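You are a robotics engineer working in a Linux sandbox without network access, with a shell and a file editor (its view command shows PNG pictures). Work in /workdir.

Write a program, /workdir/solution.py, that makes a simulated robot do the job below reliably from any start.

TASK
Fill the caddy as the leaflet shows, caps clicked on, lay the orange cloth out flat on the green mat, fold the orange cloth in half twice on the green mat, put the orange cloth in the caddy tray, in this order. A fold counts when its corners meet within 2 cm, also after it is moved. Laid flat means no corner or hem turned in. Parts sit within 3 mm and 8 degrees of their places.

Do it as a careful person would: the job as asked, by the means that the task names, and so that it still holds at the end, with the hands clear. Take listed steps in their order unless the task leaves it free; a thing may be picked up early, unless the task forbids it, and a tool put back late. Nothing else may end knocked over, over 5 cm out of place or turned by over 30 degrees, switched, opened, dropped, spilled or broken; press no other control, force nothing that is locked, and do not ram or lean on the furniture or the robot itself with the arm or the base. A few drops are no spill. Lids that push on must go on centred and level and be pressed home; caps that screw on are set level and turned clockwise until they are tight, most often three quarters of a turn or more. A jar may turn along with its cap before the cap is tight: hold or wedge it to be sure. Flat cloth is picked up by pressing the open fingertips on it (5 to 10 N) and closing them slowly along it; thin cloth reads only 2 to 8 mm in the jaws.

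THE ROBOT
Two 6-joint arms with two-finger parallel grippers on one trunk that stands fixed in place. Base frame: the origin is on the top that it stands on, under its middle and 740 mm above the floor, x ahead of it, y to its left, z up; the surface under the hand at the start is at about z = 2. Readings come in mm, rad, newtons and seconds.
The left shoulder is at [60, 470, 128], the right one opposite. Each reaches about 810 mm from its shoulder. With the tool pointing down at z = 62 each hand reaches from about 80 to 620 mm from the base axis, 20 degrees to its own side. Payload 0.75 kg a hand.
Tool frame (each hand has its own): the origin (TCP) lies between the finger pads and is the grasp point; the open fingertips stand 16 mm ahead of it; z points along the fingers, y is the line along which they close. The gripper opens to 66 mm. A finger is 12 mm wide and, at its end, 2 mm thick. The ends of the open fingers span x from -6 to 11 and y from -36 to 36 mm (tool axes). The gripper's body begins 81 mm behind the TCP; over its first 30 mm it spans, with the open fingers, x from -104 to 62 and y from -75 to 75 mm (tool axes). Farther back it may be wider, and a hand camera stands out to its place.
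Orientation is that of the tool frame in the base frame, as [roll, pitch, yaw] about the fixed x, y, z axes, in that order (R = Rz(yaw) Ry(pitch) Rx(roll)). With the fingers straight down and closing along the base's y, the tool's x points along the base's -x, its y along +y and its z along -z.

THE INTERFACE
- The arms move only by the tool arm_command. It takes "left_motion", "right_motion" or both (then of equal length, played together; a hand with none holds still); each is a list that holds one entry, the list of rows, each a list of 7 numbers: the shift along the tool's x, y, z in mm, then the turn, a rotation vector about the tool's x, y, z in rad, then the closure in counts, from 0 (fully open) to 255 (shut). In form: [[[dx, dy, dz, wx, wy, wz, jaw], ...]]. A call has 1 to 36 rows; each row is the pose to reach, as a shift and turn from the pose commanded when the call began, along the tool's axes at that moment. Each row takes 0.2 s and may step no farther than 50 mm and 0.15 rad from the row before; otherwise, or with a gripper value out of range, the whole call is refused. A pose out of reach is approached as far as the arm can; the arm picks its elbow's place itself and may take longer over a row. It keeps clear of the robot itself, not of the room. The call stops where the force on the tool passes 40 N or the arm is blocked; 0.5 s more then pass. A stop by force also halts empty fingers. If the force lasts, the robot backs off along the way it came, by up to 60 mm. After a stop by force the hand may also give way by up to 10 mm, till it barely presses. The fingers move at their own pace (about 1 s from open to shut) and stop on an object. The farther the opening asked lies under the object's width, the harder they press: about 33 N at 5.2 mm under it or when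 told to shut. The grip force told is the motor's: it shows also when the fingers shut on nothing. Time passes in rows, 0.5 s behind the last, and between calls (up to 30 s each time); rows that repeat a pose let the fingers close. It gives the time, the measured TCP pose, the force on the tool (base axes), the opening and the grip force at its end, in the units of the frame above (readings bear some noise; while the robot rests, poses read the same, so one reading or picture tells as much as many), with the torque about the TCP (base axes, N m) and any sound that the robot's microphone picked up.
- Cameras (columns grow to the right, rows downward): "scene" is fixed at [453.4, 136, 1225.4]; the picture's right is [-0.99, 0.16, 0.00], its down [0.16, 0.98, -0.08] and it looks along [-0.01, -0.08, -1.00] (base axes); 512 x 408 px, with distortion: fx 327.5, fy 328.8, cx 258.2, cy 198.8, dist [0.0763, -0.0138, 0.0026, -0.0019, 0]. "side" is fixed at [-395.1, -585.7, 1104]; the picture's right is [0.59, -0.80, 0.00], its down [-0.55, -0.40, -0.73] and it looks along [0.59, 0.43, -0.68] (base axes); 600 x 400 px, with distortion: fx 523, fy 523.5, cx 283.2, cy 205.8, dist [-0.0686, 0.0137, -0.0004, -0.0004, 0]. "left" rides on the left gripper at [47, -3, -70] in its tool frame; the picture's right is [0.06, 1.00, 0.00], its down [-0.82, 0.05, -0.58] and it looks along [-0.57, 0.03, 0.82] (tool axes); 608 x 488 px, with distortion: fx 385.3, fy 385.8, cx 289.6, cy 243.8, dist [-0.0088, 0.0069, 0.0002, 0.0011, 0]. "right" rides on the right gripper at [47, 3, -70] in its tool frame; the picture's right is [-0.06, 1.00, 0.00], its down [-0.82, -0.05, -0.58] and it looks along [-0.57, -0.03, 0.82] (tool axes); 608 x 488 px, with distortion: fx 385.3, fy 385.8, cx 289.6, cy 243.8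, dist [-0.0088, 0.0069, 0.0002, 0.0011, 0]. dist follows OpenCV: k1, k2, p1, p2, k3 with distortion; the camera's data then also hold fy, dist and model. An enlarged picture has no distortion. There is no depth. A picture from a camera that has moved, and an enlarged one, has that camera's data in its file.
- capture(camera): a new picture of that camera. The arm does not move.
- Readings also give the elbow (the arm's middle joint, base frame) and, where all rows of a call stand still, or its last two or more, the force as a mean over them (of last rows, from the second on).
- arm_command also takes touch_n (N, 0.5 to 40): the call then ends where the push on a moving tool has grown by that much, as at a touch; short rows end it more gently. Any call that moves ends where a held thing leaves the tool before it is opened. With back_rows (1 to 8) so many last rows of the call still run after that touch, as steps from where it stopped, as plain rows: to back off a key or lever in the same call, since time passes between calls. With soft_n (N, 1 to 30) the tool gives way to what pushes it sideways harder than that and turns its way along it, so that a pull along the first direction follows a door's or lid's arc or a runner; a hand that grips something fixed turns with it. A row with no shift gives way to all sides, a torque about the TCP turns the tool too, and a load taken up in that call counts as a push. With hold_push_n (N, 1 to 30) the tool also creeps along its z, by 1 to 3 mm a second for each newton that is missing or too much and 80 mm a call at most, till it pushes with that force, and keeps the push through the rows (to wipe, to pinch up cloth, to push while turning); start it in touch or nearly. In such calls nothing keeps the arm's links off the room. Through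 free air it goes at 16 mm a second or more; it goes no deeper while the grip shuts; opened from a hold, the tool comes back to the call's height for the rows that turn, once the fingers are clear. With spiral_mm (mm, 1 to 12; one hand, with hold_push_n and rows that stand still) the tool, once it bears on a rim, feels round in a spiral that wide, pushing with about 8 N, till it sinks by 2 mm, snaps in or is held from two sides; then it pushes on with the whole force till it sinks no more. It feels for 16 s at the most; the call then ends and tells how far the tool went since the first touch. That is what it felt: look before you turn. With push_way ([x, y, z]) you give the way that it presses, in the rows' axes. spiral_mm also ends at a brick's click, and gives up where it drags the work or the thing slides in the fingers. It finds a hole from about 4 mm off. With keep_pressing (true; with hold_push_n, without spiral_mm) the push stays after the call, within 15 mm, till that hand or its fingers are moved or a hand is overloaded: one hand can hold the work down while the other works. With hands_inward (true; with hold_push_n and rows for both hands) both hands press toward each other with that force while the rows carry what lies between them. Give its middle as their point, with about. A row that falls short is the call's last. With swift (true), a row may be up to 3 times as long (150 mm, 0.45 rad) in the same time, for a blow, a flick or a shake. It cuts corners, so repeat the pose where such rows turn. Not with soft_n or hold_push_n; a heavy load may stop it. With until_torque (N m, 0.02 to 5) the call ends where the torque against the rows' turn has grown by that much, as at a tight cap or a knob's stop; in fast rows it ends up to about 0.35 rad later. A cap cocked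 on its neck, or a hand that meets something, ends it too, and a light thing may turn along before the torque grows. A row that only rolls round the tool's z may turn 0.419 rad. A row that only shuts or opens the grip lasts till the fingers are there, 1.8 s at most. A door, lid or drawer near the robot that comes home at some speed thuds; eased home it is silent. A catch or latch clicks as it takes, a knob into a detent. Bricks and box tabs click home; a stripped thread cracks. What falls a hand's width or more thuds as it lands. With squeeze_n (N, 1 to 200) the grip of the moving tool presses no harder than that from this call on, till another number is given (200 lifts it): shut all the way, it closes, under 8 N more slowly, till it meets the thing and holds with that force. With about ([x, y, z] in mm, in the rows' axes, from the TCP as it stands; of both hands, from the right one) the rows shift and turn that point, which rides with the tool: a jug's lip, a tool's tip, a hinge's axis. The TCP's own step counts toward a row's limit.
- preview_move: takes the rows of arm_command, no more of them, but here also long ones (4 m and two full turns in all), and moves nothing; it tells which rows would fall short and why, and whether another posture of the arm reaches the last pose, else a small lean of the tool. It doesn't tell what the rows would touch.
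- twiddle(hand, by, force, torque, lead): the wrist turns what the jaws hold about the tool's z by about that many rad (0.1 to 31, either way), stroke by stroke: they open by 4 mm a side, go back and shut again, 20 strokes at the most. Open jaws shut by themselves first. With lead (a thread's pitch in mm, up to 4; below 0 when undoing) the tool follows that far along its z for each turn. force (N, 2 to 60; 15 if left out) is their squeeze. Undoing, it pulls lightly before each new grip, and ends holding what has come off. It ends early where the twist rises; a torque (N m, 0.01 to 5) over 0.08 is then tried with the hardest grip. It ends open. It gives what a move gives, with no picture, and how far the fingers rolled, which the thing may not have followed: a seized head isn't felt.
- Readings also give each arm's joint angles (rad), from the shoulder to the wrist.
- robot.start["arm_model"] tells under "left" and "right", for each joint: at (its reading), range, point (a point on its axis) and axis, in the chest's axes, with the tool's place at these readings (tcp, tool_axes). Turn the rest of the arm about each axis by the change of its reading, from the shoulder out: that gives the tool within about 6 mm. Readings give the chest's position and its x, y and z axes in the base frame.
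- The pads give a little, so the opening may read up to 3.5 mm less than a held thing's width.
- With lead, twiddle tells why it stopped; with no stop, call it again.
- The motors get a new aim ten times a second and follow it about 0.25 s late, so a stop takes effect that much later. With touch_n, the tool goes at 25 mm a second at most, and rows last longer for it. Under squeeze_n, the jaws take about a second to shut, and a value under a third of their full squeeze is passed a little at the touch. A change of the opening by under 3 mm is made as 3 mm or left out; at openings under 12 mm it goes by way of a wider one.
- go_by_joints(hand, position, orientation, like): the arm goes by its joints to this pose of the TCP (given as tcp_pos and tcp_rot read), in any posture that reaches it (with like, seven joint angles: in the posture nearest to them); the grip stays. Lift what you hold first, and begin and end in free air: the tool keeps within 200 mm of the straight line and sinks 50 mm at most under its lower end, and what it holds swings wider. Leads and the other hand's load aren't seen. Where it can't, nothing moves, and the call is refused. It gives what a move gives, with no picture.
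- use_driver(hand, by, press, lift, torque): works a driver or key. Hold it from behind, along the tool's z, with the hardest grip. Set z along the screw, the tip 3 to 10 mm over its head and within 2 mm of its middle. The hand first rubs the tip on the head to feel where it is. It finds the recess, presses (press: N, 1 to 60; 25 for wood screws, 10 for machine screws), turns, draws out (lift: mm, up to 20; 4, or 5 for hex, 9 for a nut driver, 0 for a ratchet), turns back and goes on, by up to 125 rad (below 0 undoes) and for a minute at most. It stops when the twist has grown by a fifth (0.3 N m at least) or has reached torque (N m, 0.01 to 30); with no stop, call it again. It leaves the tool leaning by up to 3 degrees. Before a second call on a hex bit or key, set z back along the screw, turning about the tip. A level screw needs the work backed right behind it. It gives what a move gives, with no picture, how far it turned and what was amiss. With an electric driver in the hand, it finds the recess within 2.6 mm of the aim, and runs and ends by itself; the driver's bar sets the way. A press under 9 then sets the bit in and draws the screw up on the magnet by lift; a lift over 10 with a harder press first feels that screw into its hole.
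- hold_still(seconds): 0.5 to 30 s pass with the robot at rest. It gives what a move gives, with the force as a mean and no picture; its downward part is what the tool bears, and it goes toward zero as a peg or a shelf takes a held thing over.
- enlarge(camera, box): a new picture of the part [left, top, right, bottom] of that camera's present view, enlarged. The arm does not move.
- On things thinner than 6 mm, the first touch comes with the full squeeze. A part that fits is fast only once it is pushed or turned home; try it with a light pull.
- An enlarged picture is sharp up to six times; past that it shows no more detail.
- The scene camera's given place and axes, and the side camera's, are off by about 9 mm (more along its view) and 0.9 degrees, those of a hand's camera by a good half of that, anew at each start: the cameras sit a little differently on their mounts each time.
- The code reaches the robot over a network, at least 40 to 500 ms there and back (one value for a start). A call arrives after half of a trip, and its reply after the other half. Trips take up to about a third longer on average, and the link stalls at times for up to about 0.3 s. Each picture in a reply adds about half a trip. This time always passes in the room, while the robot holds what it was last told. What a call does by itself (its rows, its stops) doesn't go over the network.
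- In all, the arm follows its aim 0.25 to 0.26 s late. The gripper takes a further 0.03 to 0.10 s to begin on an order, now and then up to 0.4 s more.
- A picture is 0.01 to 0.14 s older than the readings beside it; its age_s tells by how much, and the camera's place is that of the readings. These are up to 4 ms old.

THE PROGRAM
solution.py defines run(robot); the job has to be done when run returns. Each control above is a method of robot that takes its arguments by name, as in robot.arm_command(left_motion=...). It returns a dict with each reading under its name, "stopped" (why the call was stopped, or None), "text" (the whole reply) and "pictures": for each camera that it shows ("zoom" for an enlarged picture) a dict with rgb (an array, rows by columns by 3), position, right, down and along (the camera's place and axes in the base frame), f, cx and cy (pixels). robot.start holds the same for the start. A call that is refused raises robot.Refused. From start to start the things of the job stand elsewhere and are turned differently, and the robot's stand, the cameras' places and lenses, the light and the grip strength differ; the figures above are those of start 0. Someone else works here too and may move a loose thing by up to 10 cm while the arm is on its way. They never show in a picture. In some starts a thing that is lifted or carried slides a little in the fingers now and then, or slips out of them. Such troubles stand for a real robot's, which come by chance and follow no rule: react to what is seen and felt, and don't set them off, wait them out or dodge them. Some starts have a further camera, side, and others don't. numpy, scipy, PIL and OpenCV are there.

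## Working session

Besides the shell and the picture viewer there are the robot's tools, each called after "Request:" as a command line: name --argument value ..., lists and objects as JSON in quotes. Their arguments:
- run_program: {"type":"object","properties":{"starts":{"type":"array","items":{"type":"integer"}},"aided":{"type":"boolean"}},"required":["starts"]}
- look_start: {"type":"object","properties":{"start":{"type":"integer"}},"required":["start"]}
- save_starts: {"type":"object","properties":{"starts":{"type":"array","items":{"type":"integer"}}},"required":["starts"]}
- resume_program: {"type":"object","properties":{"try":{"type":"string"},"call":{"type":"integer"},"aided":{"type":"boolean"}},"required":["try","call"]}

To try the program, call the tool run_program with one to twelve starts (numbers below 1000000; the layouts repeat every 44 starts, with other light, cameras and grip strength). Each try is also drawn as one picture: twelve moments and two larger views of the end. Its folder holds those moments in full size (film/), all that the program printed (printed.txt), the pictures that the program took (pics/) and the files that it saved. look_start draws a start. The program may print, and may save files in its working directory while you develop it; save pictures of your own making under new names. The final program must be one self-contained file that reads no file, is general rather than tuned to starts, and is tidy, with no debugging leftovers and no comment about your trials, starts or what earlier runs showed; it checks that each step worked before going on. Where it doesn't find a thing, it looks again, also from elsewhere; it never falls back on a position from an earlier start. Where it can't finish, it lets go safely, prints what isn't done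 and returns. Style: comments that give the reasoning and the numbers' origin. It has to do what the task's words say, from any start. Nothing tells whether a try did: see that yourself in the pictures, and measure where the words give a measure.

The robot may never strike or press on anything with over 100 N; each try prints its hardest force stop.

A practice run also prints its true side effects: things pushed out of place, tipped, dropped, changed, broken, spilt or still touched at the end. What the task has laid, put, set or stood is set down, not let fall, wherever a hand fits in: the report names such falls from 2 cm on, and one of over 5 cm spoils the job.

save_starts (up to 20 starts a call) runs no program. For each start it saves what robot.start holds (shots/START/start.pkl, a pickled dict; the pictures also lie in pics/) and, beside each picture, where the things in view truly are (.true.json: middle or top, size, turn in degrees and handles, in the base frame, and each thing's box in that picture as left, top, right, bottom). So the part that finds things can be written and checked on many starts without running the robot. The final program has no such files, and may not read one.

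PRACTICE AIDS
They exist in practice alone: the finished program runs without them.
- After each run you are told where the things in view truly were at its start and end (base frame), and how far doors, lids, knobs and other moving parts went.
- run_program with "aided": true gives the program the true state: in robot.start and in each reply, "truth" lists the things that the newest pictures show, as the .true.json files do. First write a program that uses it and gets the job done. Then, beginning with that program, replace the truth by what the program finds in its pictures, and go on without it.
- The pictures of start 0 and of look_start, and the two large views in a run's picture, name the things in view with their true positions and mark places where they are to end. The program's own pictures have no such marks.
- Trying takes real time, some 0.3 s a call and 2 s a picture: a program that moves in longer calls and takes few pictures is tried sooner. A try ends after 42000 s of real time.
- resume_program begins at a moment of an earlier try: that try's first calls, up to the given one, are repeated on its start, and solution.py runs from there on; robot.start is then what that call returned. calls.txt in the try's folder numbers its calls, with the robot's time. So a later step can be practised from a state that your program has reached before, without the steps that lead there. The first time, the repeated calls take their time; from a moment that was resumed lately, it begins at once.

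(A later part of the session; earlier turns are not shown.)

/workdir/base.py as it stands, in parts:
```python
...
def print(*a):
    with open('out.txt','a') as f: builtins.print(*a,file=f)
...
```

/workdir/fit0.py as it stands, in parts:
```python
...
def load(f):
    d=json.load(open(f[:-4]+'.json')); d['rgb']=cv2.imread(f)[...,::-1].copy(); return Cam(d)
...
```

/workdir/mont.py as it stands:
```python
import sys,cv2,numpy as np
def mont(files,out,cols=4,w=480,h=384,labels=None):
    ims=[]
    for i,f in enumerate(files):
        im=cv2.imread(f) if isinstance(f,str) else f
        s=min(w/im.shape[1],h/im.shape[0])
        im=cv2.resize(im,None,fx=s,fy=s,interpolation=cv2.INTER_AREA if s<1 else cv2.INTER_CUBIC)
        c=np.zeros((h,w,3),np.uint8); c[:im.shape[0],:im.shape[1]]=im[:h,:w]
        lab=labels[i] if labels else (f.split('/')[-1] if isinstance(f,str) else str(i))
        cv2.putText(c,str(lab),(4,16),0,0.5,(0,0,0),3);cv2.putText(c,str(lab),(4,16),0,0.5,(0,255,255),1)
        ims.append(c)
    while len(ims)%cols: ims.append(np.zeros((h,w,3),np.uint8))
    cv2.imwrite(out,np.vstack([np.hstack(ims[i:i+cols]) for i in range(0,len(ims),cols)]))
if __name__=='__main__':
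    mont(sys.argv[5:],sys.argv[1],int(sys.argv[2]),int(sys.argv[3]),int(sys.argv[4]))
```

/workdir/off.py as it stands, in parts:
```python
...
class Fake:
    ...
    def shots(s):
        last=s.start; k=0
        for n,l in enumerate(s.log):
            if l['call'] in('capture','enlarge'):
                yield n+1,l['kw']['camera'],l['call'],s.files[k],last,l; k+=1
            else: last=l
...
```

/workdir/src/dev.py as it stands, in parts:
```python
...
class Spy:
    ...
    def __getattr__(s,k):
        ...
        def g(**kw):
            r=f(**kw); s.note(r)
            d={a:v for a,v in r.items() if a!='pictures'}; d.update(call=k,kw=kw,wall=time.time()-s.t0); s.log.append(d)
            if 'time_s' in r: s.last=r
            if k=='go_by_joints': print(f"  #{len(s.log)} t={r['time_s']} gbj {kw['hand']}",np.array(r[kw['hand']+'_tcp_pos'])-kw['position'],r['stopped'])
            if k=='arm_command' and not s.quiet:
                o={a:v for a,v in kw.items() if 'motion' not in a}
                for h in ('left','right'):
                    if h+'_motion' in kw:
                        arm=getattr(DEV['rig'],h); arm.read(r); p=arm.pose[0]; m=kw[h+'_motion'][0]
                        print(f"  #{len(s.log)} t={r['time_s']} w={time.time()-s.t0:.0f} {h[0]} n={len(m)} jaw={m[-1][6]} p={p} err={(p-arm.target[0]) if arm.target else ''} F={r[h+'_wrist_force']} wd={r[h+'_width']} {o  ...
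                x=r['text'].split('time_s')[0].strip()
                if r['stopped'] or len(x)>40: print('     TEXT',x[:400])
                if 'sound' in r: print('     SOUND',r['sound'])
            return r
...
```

```bash
cd /workdir && python3 - <<'E'
import pickle,cv2,glob
from mont import mont
for s in (0,4,16,29):
    L=pickle.load(open(f'runs/031_start{s}/log.pkl','rb'))
    for i,l in enumerate(L):
        ex=[(k,l[k]) for k in l if not k.startswith(('left','right','chest','stopped','the left tool went')) and k not in('text','time_s','truth','call','kw','wall')]
        if ex and 'age' not in str(ex): print(s,i+1,str(ex)[:150],{k:v for k,v in l['kw'].items() if 'motion' not in k and k!='push_way'})
S=pickle.load(open('runs/031_start16/shots.pkl','rb'))
sel=[x for x in S if x['tag']=='low']+[x for x in S if x['tag']=='high'][:2]
mont([x['cam']['rgb'][...,::-1].copy() for x in sel],'v/m.png',3,608,488,[x['tag']+' '+x['part'] for x in sel])
E
grep -B3 -A8 Error runs/031_start21/out.txt | tail -5
```

```text
0 5 [('taken', '')] {'camera': 'scene'}
0 7 [('taken', '')] {'camera': 'left'}
0 9 [('taken', '')] {'camera': 'left'}
0 11 [('taken', '')] {'camera': 'left'}
0 13 [('taken', '')] {'camera': 'left'}
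0 15 [('taken', '')] {'camera': 'left'}
0 17 [('taken', '')] {'camera': 'left'}
0 19 [('taken', '')] {'camera': 'left'}
0 22 [('taken', '')] {'camera': 'right'}
0 24 [('taken', '')] {'camera': 'right'}
0 26 [('taken', '')] {'camera': 'right'}
0 28 [('taken', '')] {'camera': 'right'}
0 30 [('taken', '')] {'camera': 'right'}
0 32 [('taken', '')] {'camera': 'right'}
0 34 [('taken', '')] {'camera': 'right'}
0 37 [('taken', '')] {'camera': 'left'}
0 39 [('taken', '')] {'camera': 'left'}
0 42 [('taken', '')] {'camera': 'left'}
0 49 [('taken', '')] {'camera': 'left'}
0 51 [('taken', '')] {'camera': 'left'}
0 56 [('taken', '')] {'camera': 'left'}
0 59 [('taken', '')] {'camera': 'left'}
0 64 [('taken', '')] {'camera': 'left'}
0 70 [('taken', '')] {'camera': 'left'}
0 75 [('taken', '')] {'camera': 'left'}
0 80 [('taken', '')] {'camera': 'left'}
0 87 [('taken', '')] {'camera': 'left'}
0 89 [('taken', '')] {'camera': 'left'}
0 92 [('taken', '')] {'camera': 'left'}
0 95 [('taken', '')] {'camera': 'left'}
0 100 [('taken', '')] {'camera': 'left'}
0 106 [('taken', '')] {'camera': 'left'}
0 108 [('taken', '')] {'camera': 'left'}
0 113 [('taken', '')] {'camera': 'left'}
0 116 [('taken', '')] {'camera': 'left'}
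0 121 [('taken', '')] {'camera': 'left'}
0 128 [('taken', '')] {'camera': 'left'}
0 130 [('taken', '')] {'camera': 'left'}
0 135 [('taken', '')] {'camera': 'left'}
0 138 [('taken', '')] {'camera': 'left'}
0 147 [('taken', '')] {'camera': 'left'}
0 152 [('taken', '')] {'camera': 'left'}
0 159 [('taken', '')] {'camera': 'left'}
0 161 [('taken', '')] {'camera': 'left'}
0 165 [('taken', '')] {'camera': 'left'}
0 168 [('taken', '')] {'camera': 'left'}
0 177 [('taken', '')] {'camera': 'left'}
0 182 [('taken', '')] {'camera': 'left'}
0 187 [('taken', '')] {'camera': 'left'}
0 189 [('taken', '')] {'camera': 'left'}
0 192 [('taken', '')] {'camera': 'left'}
0 195 [('taken', '')] {'camera': 'left'}
0 202 [('taken', '')] {'camera': 'left'}
0 207 [('taken', '')] {'camera': 'left'}
0 214 [('taken', '')] {'camera': 'left'}
0 216 [('taken', '')] {'camera': 'left'}
0 219 [('taken', '')] {'camera': 'left'}
0 222 [('taken', '')] {'camera': 'left'}
0 226 [('taken', '')] {'camera': 'left'}
4 5 [('taken', '')] {'camera': 'scene'}
4 7 [('taken', '')] {'camera': 'left'}
4 9 [('taken', '')] {'camera': 'left'}
4 11 [('taken', '')] {'camera': 'left'}
4 13 [('taken', '')] {'camera': 'left'}
4 15 [('taken', '')] {'camera': 'left'}
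4 17 [('taken', '')] {'camera': 'left'}
4 19 [('taken', '')] {'camera': 'left'}
4 22 [('taken', '')] {'camera': 'right'}
4 24 [('taken', '')] {'camera': 'right'}
4 26 [('taken', '')] {'camera': 'right'}
4 28 [('taken', '')] {'camera': 'right'}
4 30 [('taken', '')] {'camera': 'right'}
4 32 [('taken', '')] {'camera': 'right'}
4 34 [('taken', '')] {'camera': 'right'}
4 37 [('taken', '')] {'camera': 'left'}
4 39 [('taken', '')] {'camera': 'left'}
4 42 [('taken', '')] {'camera': 'left'}
4 49 [('taken', '')] {'camera': 'left'}
4 51 [('taken', '')] {'camera': 'left'}
4 56 [('taken', '')] {'camera': 'left'}
4 59 [('taken', '')] {'camera': 'left'}
4 64 [('taken', '')] {'camera': 'left'}
4 71 [('taken', '')] {'camera': 'left'}
4 73 [('taken', '')] {'camera': 'left'}
4 76 [('taken', '')] {'camera': 'left'}
4 79 [('taken', '')] {'camera': 'left'}
4 84 [('taken', '')] {'camera': 'left'}
4 90 [('taken', '')] {'camera': 'left'}
4 92 [('taken', '')] {'camera': 'left'}
4 97 [('taken', '')] {'camera': 'left'}
4 100 [('taken', '')] {'camera': 'left'}
4 105 [('taken', '')] {'camera': 'left'}
4 110 [('taken', '')] {'camera': 'left'}
4 115 [('taken', '')] {'camera': 'left'}
4 120 [('taken', '')] {'camera': 'left'}
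4 127 [('taken', '')] {'camera': 'left'}
4 129 [('taken', '')] {'camera': 'left'}
4 134 [('taken', '')] {'camera': 'left'}
4 137 [('taken', '')] {'camera': 'left'}
4 144 [('heard', 'snap')] {'hold_push_n': 30}
4 146 [('taken', '')] {'camera': 'left'}
4 151 [('taken', '')] {'camera': 'left'}
4 158 [('taken', '')] {'camera': 'left'}
4 163 [('taken', '')] {'camera': 'left'}
4 168 [('taken', '')] {'camera': 'left'}
4 175 [('taken', '')] {'camera': 'left'}
4 177 [('taken', '')] {'camera': 'left'}
4 182 [('taken', '')] {'camera': 'left'}
4 185 [('taken', '')] {'camera': 'left'}
4 193 [('taken', '')] {'camera': 'left'}
4 198 [('taken', '')] {'camera': 'left'}
4 205 [('taken', '')] {'camera': 'left'}
4 210 [('taken', '')] {'camera': 'left'}
4 215 [('taken', '')] {'camera': 'left'}
4 222 [('taken', '')] {'camera': 'left'}
4 224 [('taken', '')] {'camera': 'left'}
4 229 [('taken', '')] {'camera': 'left'}
4 232 [('taken', '')] {'camera': 'left'}
4 241 [('taken', '')] {'camera': 'left'}
4 246 [('taken', '')] {'camera': 'left'}
4 253 [('taken', '')] {'camera': 'left'}
4 255 [('taken', '')] {'camera': 'left'}
4 260 [('taken', '')] {'camera': 'left'}
4 263 [('taken', '')] {'camera': 'left'}
4 267 [('taken', '')] {'camera': 'left'}
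16 5 [('taken', '')] {'camera': 'scene'}
16 7 [('taken', '')] {'camera': 'left'}
16 9 [('taken', '')] {'camera': 'left'}
16 11 [('taken', '')] {'camera': 'left'}
16 13 [('taken', '')] {'camera': 'left'}
16 15 [('taken', '')] {'camera': 'left'}
16 17 [('taken', '')] {'camera': 'left'}
16 19 [('taken', '')] {'camera': 'left'}
16 22 [('taken', '')] {'camera': 'right'}
16 24 [('taken', '')] {'camera': 'right'}
16 26 [('taken', '')] {'camera': 'right'}
16 28 [('taken', '')] {'camera': 'right'}
16 30 [('taken', '')] {'camera': 'right'}
16 32 [('taken', '')] {'camera': 'right'}
16 34 [('taken', '')] {'camera': 'right'}
16 37 [('taken', '')] {'camera': 'left'}
16 39 [('taken', '')] {'camera': 'left'}
16 42 [('taken', '')] {'camera': 'left'}
16 48 [('taken', '')] {'camera': 'left'}
16 50 [('taken', '')] {'camera': 'left'}
16 55 [('taken', '')] {'camera': 'left'}
16 58 [('taken', '')] {'camera': 'left'}
16 63 [('taken', '')] {'camera': 'left'}
16 70 [('taken', '')] {'camera': 'left'}
16 75 [('taken', '')] {'camera': 'left'}
16 80 [('taken', '')] {'camera': 'left'}
16 87 [('taken', '')] {'camera': 'left'}
16 89 [('taken', '')] {'camera': 'left'}
16 94 [('taken', '')] {'camera': 'left'}
16 97 [('taken', '')] {'camera': 'left'}
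16 102 [('taken', '')] {'camera': 'left'}
16 108 [('taken', '')] {'camera': 'left'}
16 110 [('taken', '')] {'camera': 'left'}
16 113 [('taken', '')] {'camera': 'left'}
16 116 [('taken', '')] {'camera': 'left'}
16 121 [('taken', '')] {'camera': 'left'}
16 127 [('taken', '')] {'camera': 'left'}
16 129 [('taken', '')] {'camera': 'left'}
16 134 [('taken', '')] {'camera': 'left'}
16 137 [('taken', '')] {'camera': 'left'}
16 142 [('heard', 'snap')] {'hold_push_n': 30}
16 144 [('taken', '')] {'camera': 'left'}
16 149 [('taken', '')] {'camera': 'left'}
16 154 [('taken', '')] {'camera': 'left'}
16 156 [('taken', '')] {'camera': 'left'}
16 159 [('taken', '')] {'camera': 'left'}
16 162 [('taken', '')] {'camera': 'left'}
16 169 [('heard', 'snap')] {'hold_push_n': 30}
16 171 [('taken', '')] {'camera': 'left'}
16 176 [('taken', '')] {'camera': 'left'}
16 183 [('taken', '')] {'camera': 'left'}
16 188 [('taken', '')] {'camera': 'left'}
16 193 [('taken', '')] {'camera': 'left'}
16 198 [('taken', '')] {'camera': 'left'}
16 200 [('taken', '')] {'camera': 'left'}
16 204 [('taken', '')] {'camera': 'left'}
16 207 [('taken', '')] {'camera': 'left'}
16 214 [('taken', '')] {'camera': 'left'}
16 219 [('taken', '')] {'camera': 'left'}
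16 224 [('taken', '')] {'camera': 'left'}
16 226 [('taken', '')] {'camera': 'left'}
16 231 [('taken', '')] {'camera': 'left'}
16 234 [('taken', '')] {'camera': 'left'}
16 236 [('heard', 'thud')] {'hand': 'left', 'position': [441.9614151155822, 255.7543893465853, 152.493470820072], 'orientation': [3.1407748873029795, 0.25631849963632947, 2.1982589926614646], 'like': [0.457, 0.169, 0.0, 1.689, 0.127, 1.107, -0.534]}
16 238 [('taken', '')] {'camera': 'left'}
29 5 [('taken', '')] {'camera': 'scene'}
29 7 [('taken', '')] {'camera': 'left'}
29 9 [('taken', '')] {'camera': 'left'}
29 11 [('taken', '')] {'camera': 'left'}
29 13 [('taken', '')] {'camera': 'left'}
29 15 [('taken', '')] {'camera': 'left'}
29 17 [('taken', '')] {'camera': 'left'}
29 19 [('taken', '')] {'camera': 'left'}
29 22 [('taken', '')] {'camera': 'right'}
29 24 [('taken', '')] {'camera': 'right'}
29 26 [('taken', '')] {'camera': 'right'}
29 28 [('taken', '')] {'camera': 'right'}
29 30 [('taken', '')] {'camera': 'right'}
29 32 [('taken', '')] {'camera': 'right'}
29 34 [('taken', '')] {'camera': 'right'}
29 37 [('taken', '')] {'camera': 'left'}
29 39 [('taken', '')] {'camera': 'left'}
29 42 [('taken', '')] {'camera': 'left'}
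29 49 [('taken', '')] {'camera': 'left'}
29 51 [('taken', '')] {'camera': 'left'}
29 56 [('taken', '')] {'camera': 'left'}
29 59 [('taken', '')] {'camera': 'left'}
29 64 [('taken', '')] {'camera': 'left'}
29 71 [('taken', '')] {'camera': 'left'}
29 73 [('taken', '')] {'camera': 'left'}
29 78 [('taken', '')] {'camera': 'left'}
29 81 [('taken', '')] {'camera': 'left'}
29 86 [('taken', '')] {'camera': 'left'}
29 91 [('taken', '')] {'camera': 'left'}
29 93 [('taken', '')] {'camera': 'left'}
29 98 [('taken', '')] {'camera': 'left'}
29 101 [('taken', '')] {'camera': 'left'}
29 106 [('taken', '')] {'camera': 'left'}
29 111 [('taken', '')] {'camera': 'left'}
29 113 [('taken', '')] {'camera': 'left'}
29 118 [('taken', '')] {'camera': 'left'}
29 121 [('taken', '')] {'camera': 'left'}
29 127 [('heard', 'snap')] {'hold_push_n': 15}
29 130 [('taken', '')] {'camera': 'left'}
29 135 [('taken', '')] {'camera': 'left'}
29 142 [('taken', '')] {'camera': 'left'}
29 147 [('taken', '')] {'camera': 'left'}
29 152 [('taken', '')] {'camera': 'left'}
29 157 [('taken', '')] {'camera': 'left'}
29 159 [('taken', '')] {'camera': 'left'}
29 161 [('stops so far', '1, the hardest at 42 N')] {}
29 162 [('taken', '')] {'camera': 'left'}
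29 163 [('stops so far', '1, the hardest at 42 N')] {}
29 164 [('stops so far', '1, the hardest at 42 N')] {}
29 165 [('stops so far', '1, the hardest at 42 N')] {'hand': 'left', 'position': [446.5974119238771, 287.2349919274737, 251.16689184172404], 'orientation': [-3.128573775656498, 0.09412696432707568, 2.2827942723230312], 'like': [0.415, 0.175, 0.0, 1.29, 0.051, 1.609, -0.44]}
29 166 [('stops so far', '1, the hardest at 42 N')] {}
29 167 [('stops so far', '1, the hardest at 42 N')] {}
29 168 [('stops so far', '1, the hardest at 42 N')] {}
29 169 [('taken', '')] {'camera': 'left'}
29 170 [('stops so far', '1, the hardest at 42 N')] {}
29 171 [('stops so far', '1, the hardest at 42 N')] {}
29 172 [('stops so far', '1, the hardest at 42 N')] {}
29 173 [('stops so far', '1, the hardest at 42 N')] {}
29 174 [('stops so far', '1, the hardest at 42 N')] {}
29 175 [('stops so far', '1, the hardest at 42 N')] {}
29 176 [('taken', '')] {'camera': 'left'}
29 177 [('stops so far', '1, the hardest at 42 N')] {}
29 178 [('stops so far', '1, the hardest at 42 N')] {}
29 179 [('stops so far', '1, the hardest at 42 N')] {}
29 180 [('stops so far', '1, the hardest at 42 N')] {}
29 181 [('taken', '')] {'camera': 'left'}
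29 182 [('stops so far', '1, the hardest at 42 N')] {}
29 183 [('stops so far', '1, the hardest at 42 N')] {'hand': 'left', 'position': [299.3186074953423, 144.21254997231506, 144.6720743375388], 'orientation': [-3.114895856326581, 0.9106048682931367, 2.998014571752355], 'like': [1.29, 0.019, 0.0, 2.143, -1.126, 0.895, 1.847]}
29 184 [('stops so far', '1, the hardest at 42 N')] {}
29 185 [('stops so far', '1, the hardest at 42 N')] {}
29 186 [('taken', '')] {'camera': 'left'}
29 187 [('stops so far', '1, the hardest at 42 N')] {}
29 188 [('stops so far', '1, the hardest at 42 N')] {}
29 189 [('stops so far', '1, the hardest at 42 N')] {}
29 190 [('stops so far', '1, the hardest at 42 N')] {}
29 191 [('stops so far', '1, the hardest at 42 N')] {}
29 192 [('stops so far', '1, the hardest at 42 N')] {}
29 193 [('taken', '')] {'camera': 'left'}
29 194 [('stops so far', '1, the hardest at 42 N')] {}
29 195 [('taken', '')] {'camera': 'left'}
29 196 [('stops so far', '1, the hardest at 42 N')] {}
29 197 [('stops so far', '1, the hardest at 42 N')] {'hold_push_n': 20, 'spiral_mm': 4}
29 198 [('taken', '')] {'camera': 'left'}
29 199 [('stops so far', '1, the hardest at 42 N')] {}
29 200 [('stops so far', '1, the hardest at 42 N')] {}
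29 201 [('taken', '')] {'camera': 'left'}
29 202 [('stops so far', '1, the hardest at 42 N')] {'hand': 'left', 'position': [421.1451143583749, 190.011008589689, 154.14794759677798], 'orientation': [-3.0834002241615193, 0.06505672364125337, 2.4830186213937355], 'like': [0.6274261181671359, 0.3386935094985082, 0.0, 1.4313684840669882, 0.0606661540372418, 1.3562982432908468, -0.033991963193883326]}
29 203 [('stops so far', '1, the hardest at 42 N')] {}
29 204 [('stops so far', '1, the hardest at 42 N')] {}
29 205 [('stops so far', '1, the hardest at 42 N')] {}
29 206 [('stops so far', '1, the hardest at 42 N')] {}
29 207 [('stops so far', '1, the hardest at 42 N')] {'hold_push_n': 15}
29 208 [('stops so far', '1, the hardest at 42 N')] {'hold_push_n': 30}
29 209 [('stops so far', '1, the hardest at 42 N')] {}
29 210 [('taken', '')] {'camera': 'left'}
29 211 [('stops so far', '1, the hardest at 42 N')] {}
29 212 [('stops so far', '1, the hardest at 42 N')] {'hand': 'left', 'position': [438.941908498507, 202.85656504909883, 155.0086639129199], 'orientation': [-3.086959494885035, 0.07887852218115365, 2.509064646228198], 'like': [0.595, 0.351, 0.0, 1.41, 0.059, 1.354, -0.052]}
29 213 [('stops so far', '1, the hardest at 42 N')] {}
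29 214 [('stops so far', '1, the hardest at 42 N')] {}
29 215 [('taken', '')] {'camera': 'left'}
29 216 [('stops so far', '1, the hardest at 42 N')] {}
29 217 [('stops so far', '1, the hardest at 42 N')] {}
29 218 [('stops so far', '1, the hardest at 42 N')] {}
29 219 [('stops so far', '1, the hardest at 42 N')] {}
29 220 [('stops so far', '1, the hardest at 42 N')] {}
29 221 [('stops so far', '1, the hardest at 42 N')] {}
29 222 [('stops so far', '1, the hardest at 42 N')] {}
29 223 [('taken', '')] {'camera': 'left'}
29 224 [('stops so far', '1, the hardest at 42 N')] {}
29 225 [('taken', '')] {'camera': 'left'}
29 226 [('stops so far', '1, the hardest at 42 N')] {}
29 227 [('stops so far', '1, the hardest at 42 N')] {}
29 228 [('stops so far', '1, the hardest at 42 N')] {}
29 229 [('stops so far', '1, the hardest at 42 N')] {'hold_push_n': 10, 'spiral_mm': 4}
29 230 [('taken', '')] {'camera': 'left'}
29 231 [('stops so far', '1, the hardest at 42 N')] {}
29 232 [('stops so far', '1, the hardest at 42 N')] {}
29 233 [('taken', '')] {'camera': 'left'}
29 234 [('stops so far', '1, the hardest at 42 N')] {}
29 235 [('stops so far', '1, the hardest at 42 N')] {'hand': 'left', 'position': [437.5291828410381, 258.68642271423414, 156.3164252604608], 'orientation': [-3.127933830268951, 0.35871859607497814, 2.2124513849070873], 'like': [0.443, 0.094, 0.0, 1.78, 0.216, 0.995, -0.595]}
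29 236 [('stops so far', '1, the hardest at 42 N')] {}
29 237 [('taken', '')] {'camera': 'left'}
  File "solution.py", line 1367, in pick
    p.foot=at_height(tpart(p)[0],round(tpart(p)[0][2]/2)*2); w=B.best_way(p,p.foot,np.r_[np.arange(0,.8,.05),np.arange(.8,1.07,.025)],[p]); print('PICK',p.name,p.foot,'lean %.2f head %.2f gap %.1f'%(w.lean,w.heading,w.gap))
                                                                                                                                                                                                       ^^^^^^
AttributeError: 'NoneType' object has no attribute 'lean'
```

View /workdir/v/m.png

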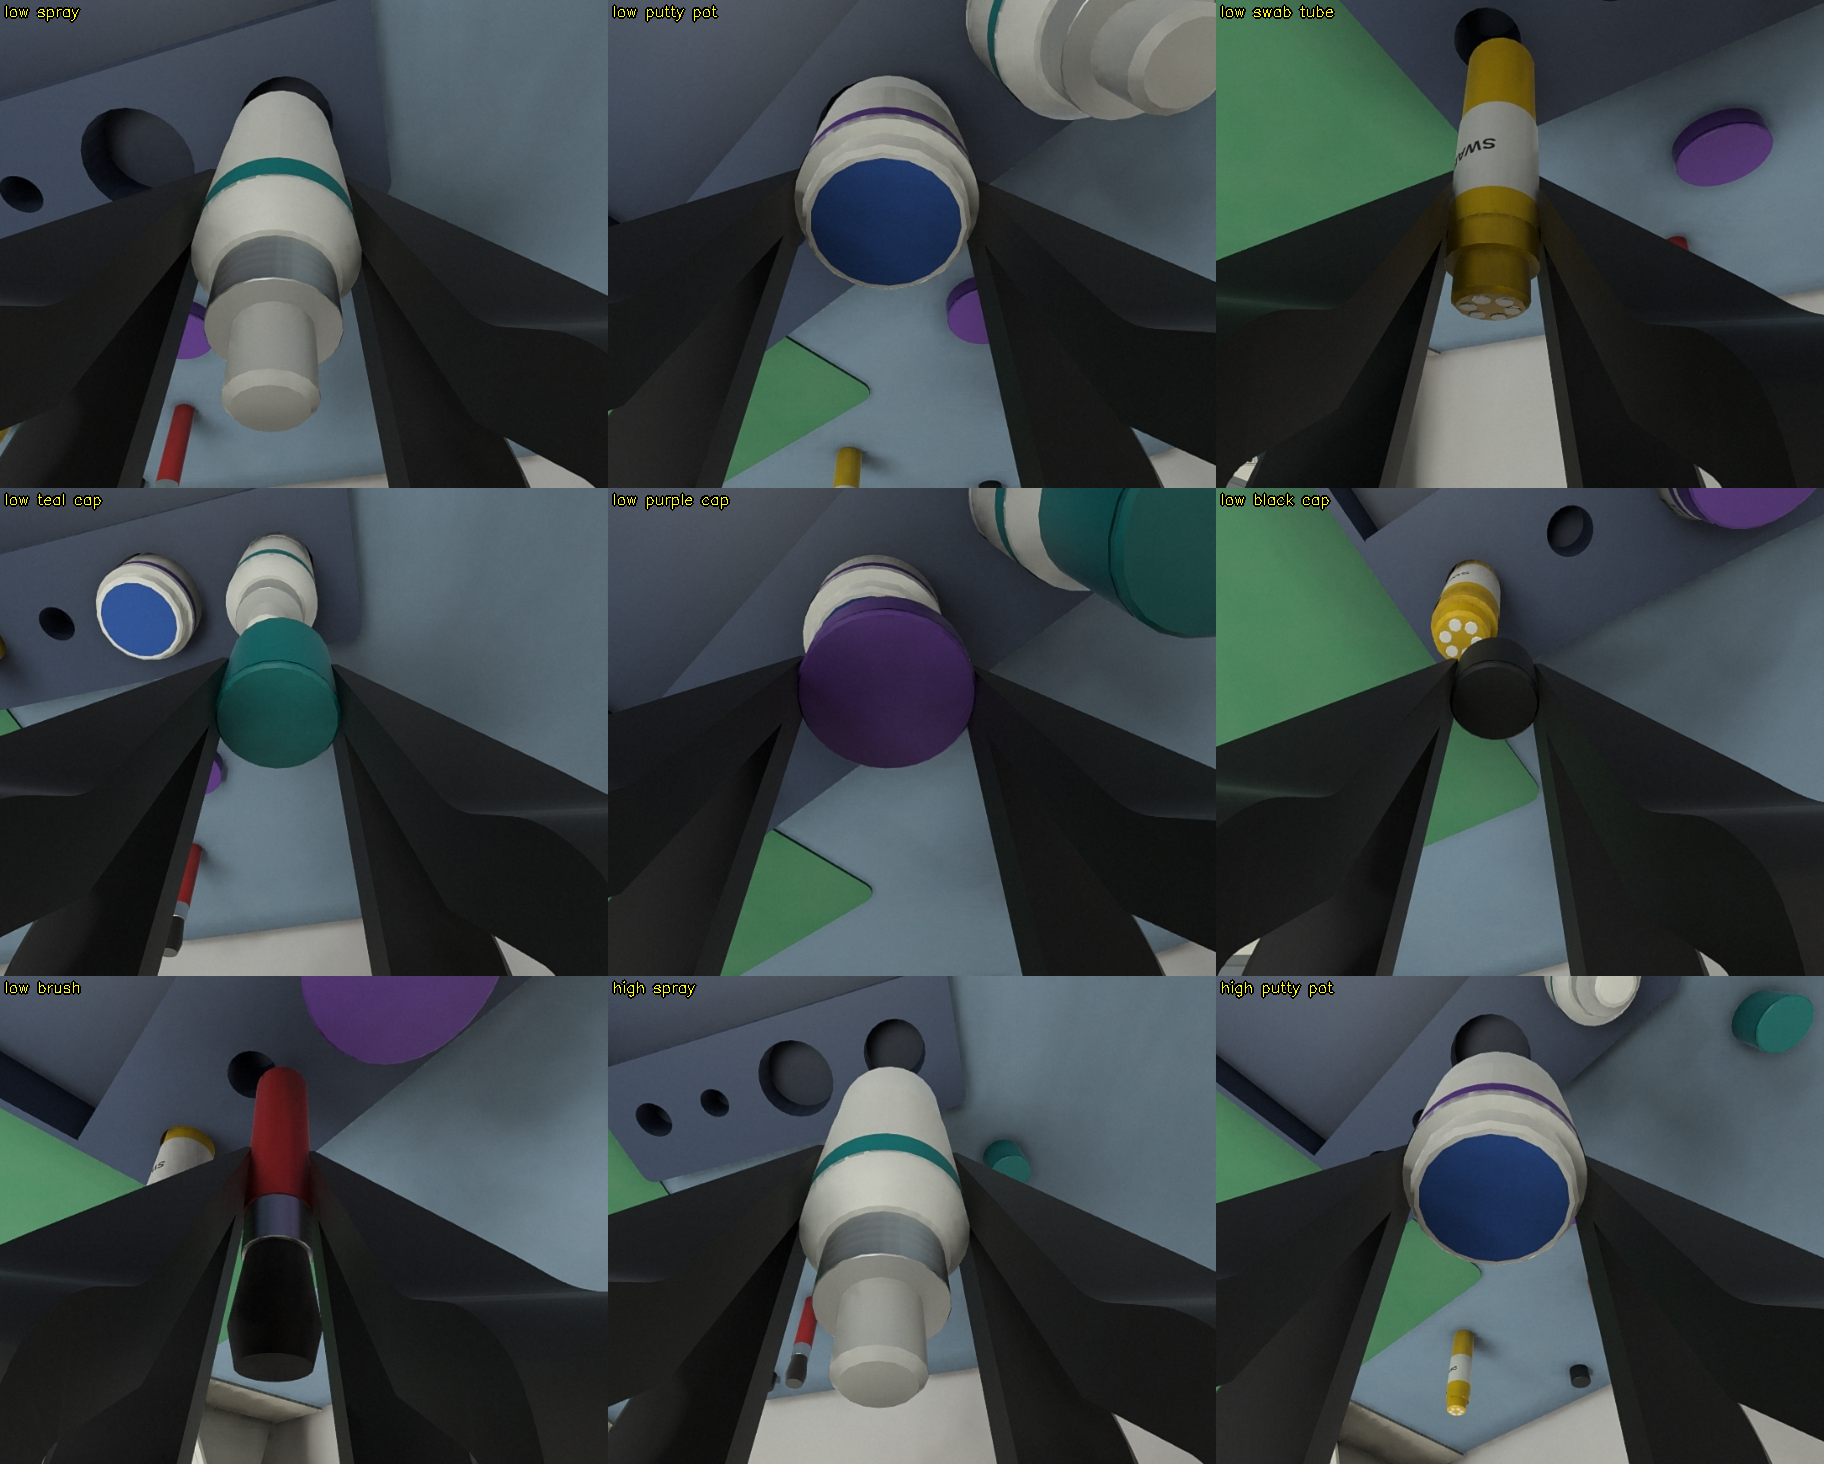

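```bash
cd /workdir; sed -i "s/if 'sound' in r: print('     SOUND',r\['sound'\])/if 'heard' in r: print('     SOUND',r['heard'])/; s/x=r\['text'\].split('time_s')\[0\].strip()/x=r['stopped']/; s/if r\['stopped'\] or len(x)>40: print('     TEXT',x\[:400\])/if x: print('     TEXT',x[:160])/" src/dev.py; grep -n "SOUND\|TEXT" src/dev.py
```

```text
29:                if x: print('     TEXT',x[:160])
30:                if 'heard' in r: print('     SOUND',r['heard'])
```

```bash
cd /workdir
python3 - <<'E'
import pickle,numpy as np
L=pickle.load(open('runs/031_start24/log.pkl','rb')); last={}
for i,l in enumerate(L[:100]):
    T=l.get('truth') or []; T=T['things'] if isinstance(T,dict) else T
    if 'left_tcp_pos' in l: tcp=l['left_tcp_pos']; tm=l['time_s']; wd=l['left_width']
    for t in T:
        if t['name'] in('putty pot','screen spray'):
            v=(t['centre'],t['tilt'])
            if t['name'] not in last or np.abs(np.array(v[0])-last[t['name']][0]).max()>3 or abs(v[1]-last[t['name']][1])>3: print(i+1,tm,t['name'][:6],v,'tcp',tcp,wd,l.get('heard',''),(l['stopped'] or '')[:60])
            last[t['name']]=v
E
for s in 0 4 16 21 24 29; do grep -E "HOLD|TRUE (low|held)" runs/031_start$s/out.txt | sed 's/TRUE [a-z]* //; s/\[[^]]*\] tilt/t/; s/in tool//; s/HOLD/|/' | tr -s ' ' | tr -d '\n' | cut -c1-520; echo; done
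```

```text
1 0.9 screen ([584.0, 177.0, 45.0], 0) tcp [306.4, 734.9, 238.5] 66.0  
1 0.9 putty  ([555.0, 332.0, 22.0], 0) tcp [306.4, 734.9, 238.5] 66.0  
47 74.0 screen ([568.0, 186.0, 170.0], 1) tcp [568.8, 183.9, 174.0] 28.6  
48 76.9 screen ([435.0, 349.0, 167.0], 1) tcp [436.1, 347.0, 171.6] 28.6  
50 79.1 screen ([433.0, 349.0, 81.0], 0) tcp [434.7, 348.3, 85.7] 28.6  
52 80.6 screen ([434.0, 349.0, 74.0], 0) tcp [435.4, 348.3, 78.9] 28.6  
53 99.6 screen ([433.0, 348.0, 49.0], 1) tcp [435.0, 347.8, 52.3] 28.6  
63 112.3 putty  ([640.0, 305.0, 22.0], 0) tcp [557.7, 331.9, 38.7] 53.8  
75 150.8 screen ([432.0, 349.0, 49.0], 0) tcp [433.0, 292.4, 21.6] 15.6  
76 152.5 screen ([515.0, 372.0, 30.0], 89) tcp [421.3, 283.8, 90.1] 47.8  
77 152.5 screen ([521.0, 382.0, 15.0], 89) tcp [421.3, 283.8, 90.1] 47.8  
78 154.2 screen ([520.0, 387.0, 15.0], 90) tcp [423.1, 284.9, 140.5] 47.8  
 | [ 2.5 -0.6 50.6] 28.5 spray t 0 [ 3. -1.1 49.8] | [18. 0.5 37.7] 36.5 putty pot t 0 [18. -0.5 36.8] | [ 0.6 0.5 39.9] 36.5 putty pot t 0 [ 0.7 -0.4 39.5] | [ 9.8 -0.7 52.8] 16.6 swab tube t 0 [ 9.9 -0.8 53.1] | [ 5.4 0. 21.1] 23.7 teal cap t 0 [ 6.2 -1.3 21.3] | [ 3.3 0.7 18. ] 36.6 purple cap t 0 [ 4. -0.9 17.9] | [ 6.6 -1.6 19.4] 17.8 black cap t 0 [ 7.2 -0.5 19.4] | [ 3.3 -0.8 49.4] 12.6 brush t 0 [ 3.8 -0. 49. ]

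 | [11.1 0.6 50.2] 28.7 spray t 0 [10.4 -1.2 49.3] | [12.1 1.2 37.1] 36.5 putty pot t 0 [12.1 -0.3 36.2] | [ 2.1 0.3 50. ] 16.7 swab tube t 1 [ 2.3 -0.8 50.3] | [27.2 0.6 24.7] 23.6 teal cap t 0 [24.9 0. 25. ] | [ 3.5 2. 23.6] 23.6 teal cap t 0 [ 3. -0.7 23.5] | [ 2.1 -3.4 19.4] 37.4 purple cap t 0 [ 1.5 -0.5 19.6] | [ 4.2 0.5 19.2] 37.0 purple cap t 0 [ 3.6 -0.7 19.9] | [ 9.5 -2.1 16.9] 17.7 black cap t 0 [ 8.8 -0.6 15.5] | [ 3. -0.4 18.6] 17.7 black cap t 0 [ 3.1 -0.6 18.1] | [ 3.2 1.4 46.3] 12.7 brush t 0 [ 2.3 

 | [ 2.4 0.6 51.7] 28.6 spray t 0 [ 3.2 -0.7 51.3] | [29. -1.6 30.5] 36.4 putty pot t 0 [29.7 -0.1 29.9] | [ 4.6 1.1 40.6] 36.5 putty pot t 0 [ 5.4 -1. 41.6] | [24.2 -1. 50.2] 16.4 swab tube t 1 [24.3 -1. 49.7] | [ 2.6 1.3 23.2] 23.2 teal cap t 0 [ 3.5 -1.2 23. ] | [ 2.6 0.3 16.3] 37.0 purple cap t 0 [ 2.9 -1.1 16.6] | [11. -1.1 18.4] 17.8 black cap t 0 [12.3 -0.9 17.6] | [ 2.4 1.5 18.5] 17.4 black cap t 0 [ 3.7 -0.7 18.8] | [12.4 1. 46.2] 12.7 brush t 1 [13.1 -1.2 46. ]

 | [13.8 -0.8 51. ] 28.5 spray t 0 [14.9 -0.6 49.9] | [ 5.4 -0.3 43.8] 36.5 putty pot t 0 [ 4.3 -0.3 43.9] | [ 3.5 -1.2 49.8] 16.7 swab tube t 0 [ 2.6 -0.8 50. ]

 | [12. 0.6 49.6] 28.6 spray t 0 [11.1 -0.8 46.9] | [ 1.9 0. 39.1] 0.0 putty pot t 0 [-129.7 159.5 74.6] | [15. 1.3 48.3] 16.9 swab tube t 0 [16.2 0. 48.1] | [38.9 6.2 21.4] 0.0 teal cap t 0 [-42.9 181.1 431. ] | [37.7 4.2 22.2] 0.0 teal cap t 0 [-11.8 53.7 314.8] | [ 8.7 1.2 18.9] 37.4 purple cap t 1 [ 7. -0.6 18.3] | [ 5. -0.5 22.5] 37.2 purple cap t 0 [ 4.7 -0.6 21.7] | [ 2. 0.5 18.3] 17.7 black cap t 0 [ 2.6 -0.2 18.5] | [ 9. 1.2 49.7] 12.7 brush t 0 [ 9. -0.9 49.3]

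 | [ 0.7 0.7 48.1] 28.7 spray t 0 [ 1.4 -0.2 47.9] | [14. -0.5 46.1] 36.3 putty pot t 0 [14.5 -0. 43.1] | [ 6.8 0.3 50.7] 16.7 swab tube t 1 [ 6.5 -0.9 50.1] | [ 2. -1.1 21. ] 23.8 teal cap t 0 [ 2.4 -0.1 21.4] | [ 7.9 2.4 18.7] 37.4 purple cap t 1 [ 8.1 0.3 18.4] | [ 3. 0.6 16.5] 37.6 purple cap t 0 [ 4.1 -0.4 16. ] | [ 9.9 -0.6 18.1] 18.1 black cap t 2 [ 9. -0.4 17.2] | [-0.3 1.9 19.4] 17.9 black cap t 1 [-0.1 -0.6 17.9] | [16.1 -2.1 46.9] 12.9 brush t 1 [16.1 -0.3 46.6]
```

```bash
cd /workdir && grep -A9 "PICK teal" runs/031_start24/out.txt | head -11 | cut -c1-150; grep -A9 "PICK teal" runs/031_start4/out.txt | head -10 | cut -c1-150;  grep -A9 "PICK black" runs/031_start29/out.txt | head -10 | cut -c1-150; grep -A7 "PICK purple" runs/031_start29/out.txt | head -8 | cut -c1-150
```

```text
PICK teal cap [702.4 259.    0. ] lean 1.05 head -1.12 gap 8.5
  #101 t=205.4 w=459 l n=14 jaw=97 p=[661.  338.4 151. ] err=[-1.1 -3.4  1.3] F=[-10.0, -0.2, -0.2] wd=40.8 
  #102 t=206.8 w=462 l n=3 jaw=97 p=[681.4 302.9  90.8] err=[ 1.3 -1.8  0.1] F=[-11.4, 1.1, 1.2] wd=40.8 
  TRUE pre teal cap [702.4 259.    0.5] tilt 0 in tool [55.  -0.6 85.9]
  #104 t=209.6 w=470 l n=6 jaw=97 p=[703.2 267.9  45. ] err=[ 5.1  0.1 13.3] F=[-1.9, 1.4, 6.1] wd=40.8 
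  #105 t=210.6 w=472 l n=1 jaw=97 p=[703.4 267.1  44.8] err=[ 5.2 -0.7 13.2] F=[0.2, 0.7, 8.3] wd=40.8 
  #106 t=211.6 w=475 l n=1 jaw=97 p=[701.3 265.9  45. ] err=[ 3.1 -1.8 13.4] F=[-2.8, 0.2, 10.6] wd=40.3 
  #107 t=213.2 w=479 l n=1 jaw=255 p=[696.8 256.8  44.4] err=[ -1.4 -11.   12.8] F=[-1.6, -0.4, 12.1] wd=0.0 
  HOLD [38.9  6.2 21.4] 0.0
  #108 t=215.2 w=484 l n=6 jaw=255 p=[662.9 341.7 147.5] err=[ 0.8 -0.1 -2.1] F=[11.3, -0.5, -1.4] wd=0.0 
--
PICK teal cap [662.6 -20.4   0. ] lean 1.05 head -0.68 gap 9.0
  #103 t=197.2 w=431 l n=10 jaw=97 p=[589.5  38.9 148.3] err=[-1.7  1.2 -1.4] F=[-6.5, 6.6, 0.7] wd=40.7 
  #104 t=198.7 w=433 l n=3 jaw=97 p=[622.1  11.3  90. ] err=[-1.  -0.5 -0.7] F=[-7.9, 6.3, 1.2] wd=40.7 
  TRUE pre teal cap [662.6 -20.4   0.5] tilt 0 in tool [51.5  1.4 89. ]
  #106 t=201.3 w=439 l n=6 jaw=97 p=[655.1 -14.   32.8] err=[0.1 0.2 1.1] F=[-11.8, 9.4, 1.4] wd=40.7 
  #107 t=202.8 w=442 l n=1 jaw=255 p=[655.8 -15.6  35.8] err=[ 0.8 -1.4  4.1] F=[1.9, -2.4, 1.5] wd=23.6 
  HOLD [27.2  0.6 24.7] 23.6
  #108 t=204.9 w=447 l n=6 jaw=255 p=[592.3  39.  148.8] err=[ 1.1  1.3 -0.8] F=[8.5, -5.6, -0.7] wd=23.6 
STAGE (60, 160) -0.14480766976031 14.368403599717837 0
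  #109 t=209.3 w=457 l n=17 jaw=255 p=[272.4 140.  154.4] err=[-0.2 -3.5  0.6] F=[1.6, -6.2, -0.9] wd=23.6 
PICK black cap [675.2  31.8   0. ] lean 0.93 head -0.62 gap 9.0
  #167 t=262.7 w=639 l n=14 jaw=120 p=[567.3 103.7 137.8] err=[ 1.1 -5.7 -1.4] F=[-6.7, 5.0, -0.4] wd=34.6 
  #168 t=264.0 w=641 l n=3 jaw=120 p=[613.4  71.2  79.3] err=[-3.8 -1.9 -0.9] F=[-8.0, 6.5, 0.5] wd=34.6 
  TRUE pre black cap [675.2  31.8   0. ] tilt 0 in tool [ 20.    4.  105.7]
  #170 t=266.2 w=647 l n=6 jaw=120 p=[665.7  32.9  20. ] err=[-2.5 -3.9 -1.2] F=[-13.1, 9.0, 1.3] wd=34.6 
  #171 t=267.1 w=649 l n=1 jaw=120 p=[667.2  33.4  18.4] err=[-1.  -3.3 -2.8] F=[10.9, -7.4, -3.1] wd=34.8 
  #172 t=268.3 w=652 l n=1 jaw=120 p=[667.   35.1  18.5] err=[-1.3 -1.6 -2.7] F=[3.7, -4.5, -1.7] wd=34.6 
  #173 t=269.6 w=655 l n=1 jaw=255 p=[668.7  37.2  18.8] err=[ 0.5  0.4 -2.4] F=[11.2, -6.9, -0.2] wd=18.1 
  HOLD [ 9.9 -0.6 18.1] 18.1
  #174 t=272.3 w=664 l n=10 jaw=255 p=[567.4 112.9 135.6] err=[ 1.2  3.5 -3.6] F=[8.0, -4.3, -3.0] wd=18.1 
PICK purple cap [686.  251.8   0. ] lean 0.70 head -0.94 gap 7.7
  #133 t=214.8 w=512 l n=10 jaw=46 p=[632.5 315.7 136.2] err=[-2.6 -5.  -1.7] F=[-8.8, -0.4, -0.7] wd=53.8 
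  #134 t=216.1 w=514 l n=3 jaw=46 p=[656.  288.1  78.4] err=[-2.7 -0.6 -0.5] F=[-8.9, 1.2, 0.1] wd=53.8 
  TRUE pre purple cap [686.  251.8   0. ] tilt 0 in tool [15.7  2.6 89.4]
  #136 t=218.3 w=519 l n=6 jaw=46 p=[684.4 256.2  23.3] err=[ 2.1 -0.5  3.4] F=[-11.0, 2.4, 1.5] wd=53.8 
  #137 t=219.2 w=520 l n=1 jaw=46 p=[684.1 257.3  20. ] err=[1.7 0.6 0.1] F=[12.1, -1.5, -1.3] wd=54.0 
  #138 t=220.3 w=524 l n=1 jaw=46 p=[682.7 257.9  19.8] err=[ 0.4  1.2 -0. ] F=[15.1, -1.3, -1.5] wd=53.8 
  #139 t=222.2 w=528 l n=1 jaw=255 p=[680.5 255.2  19.4] err=[-1.9 -1.5 -0.5] F=[11.7, -2.0, -0.2] wd=37.4 
```

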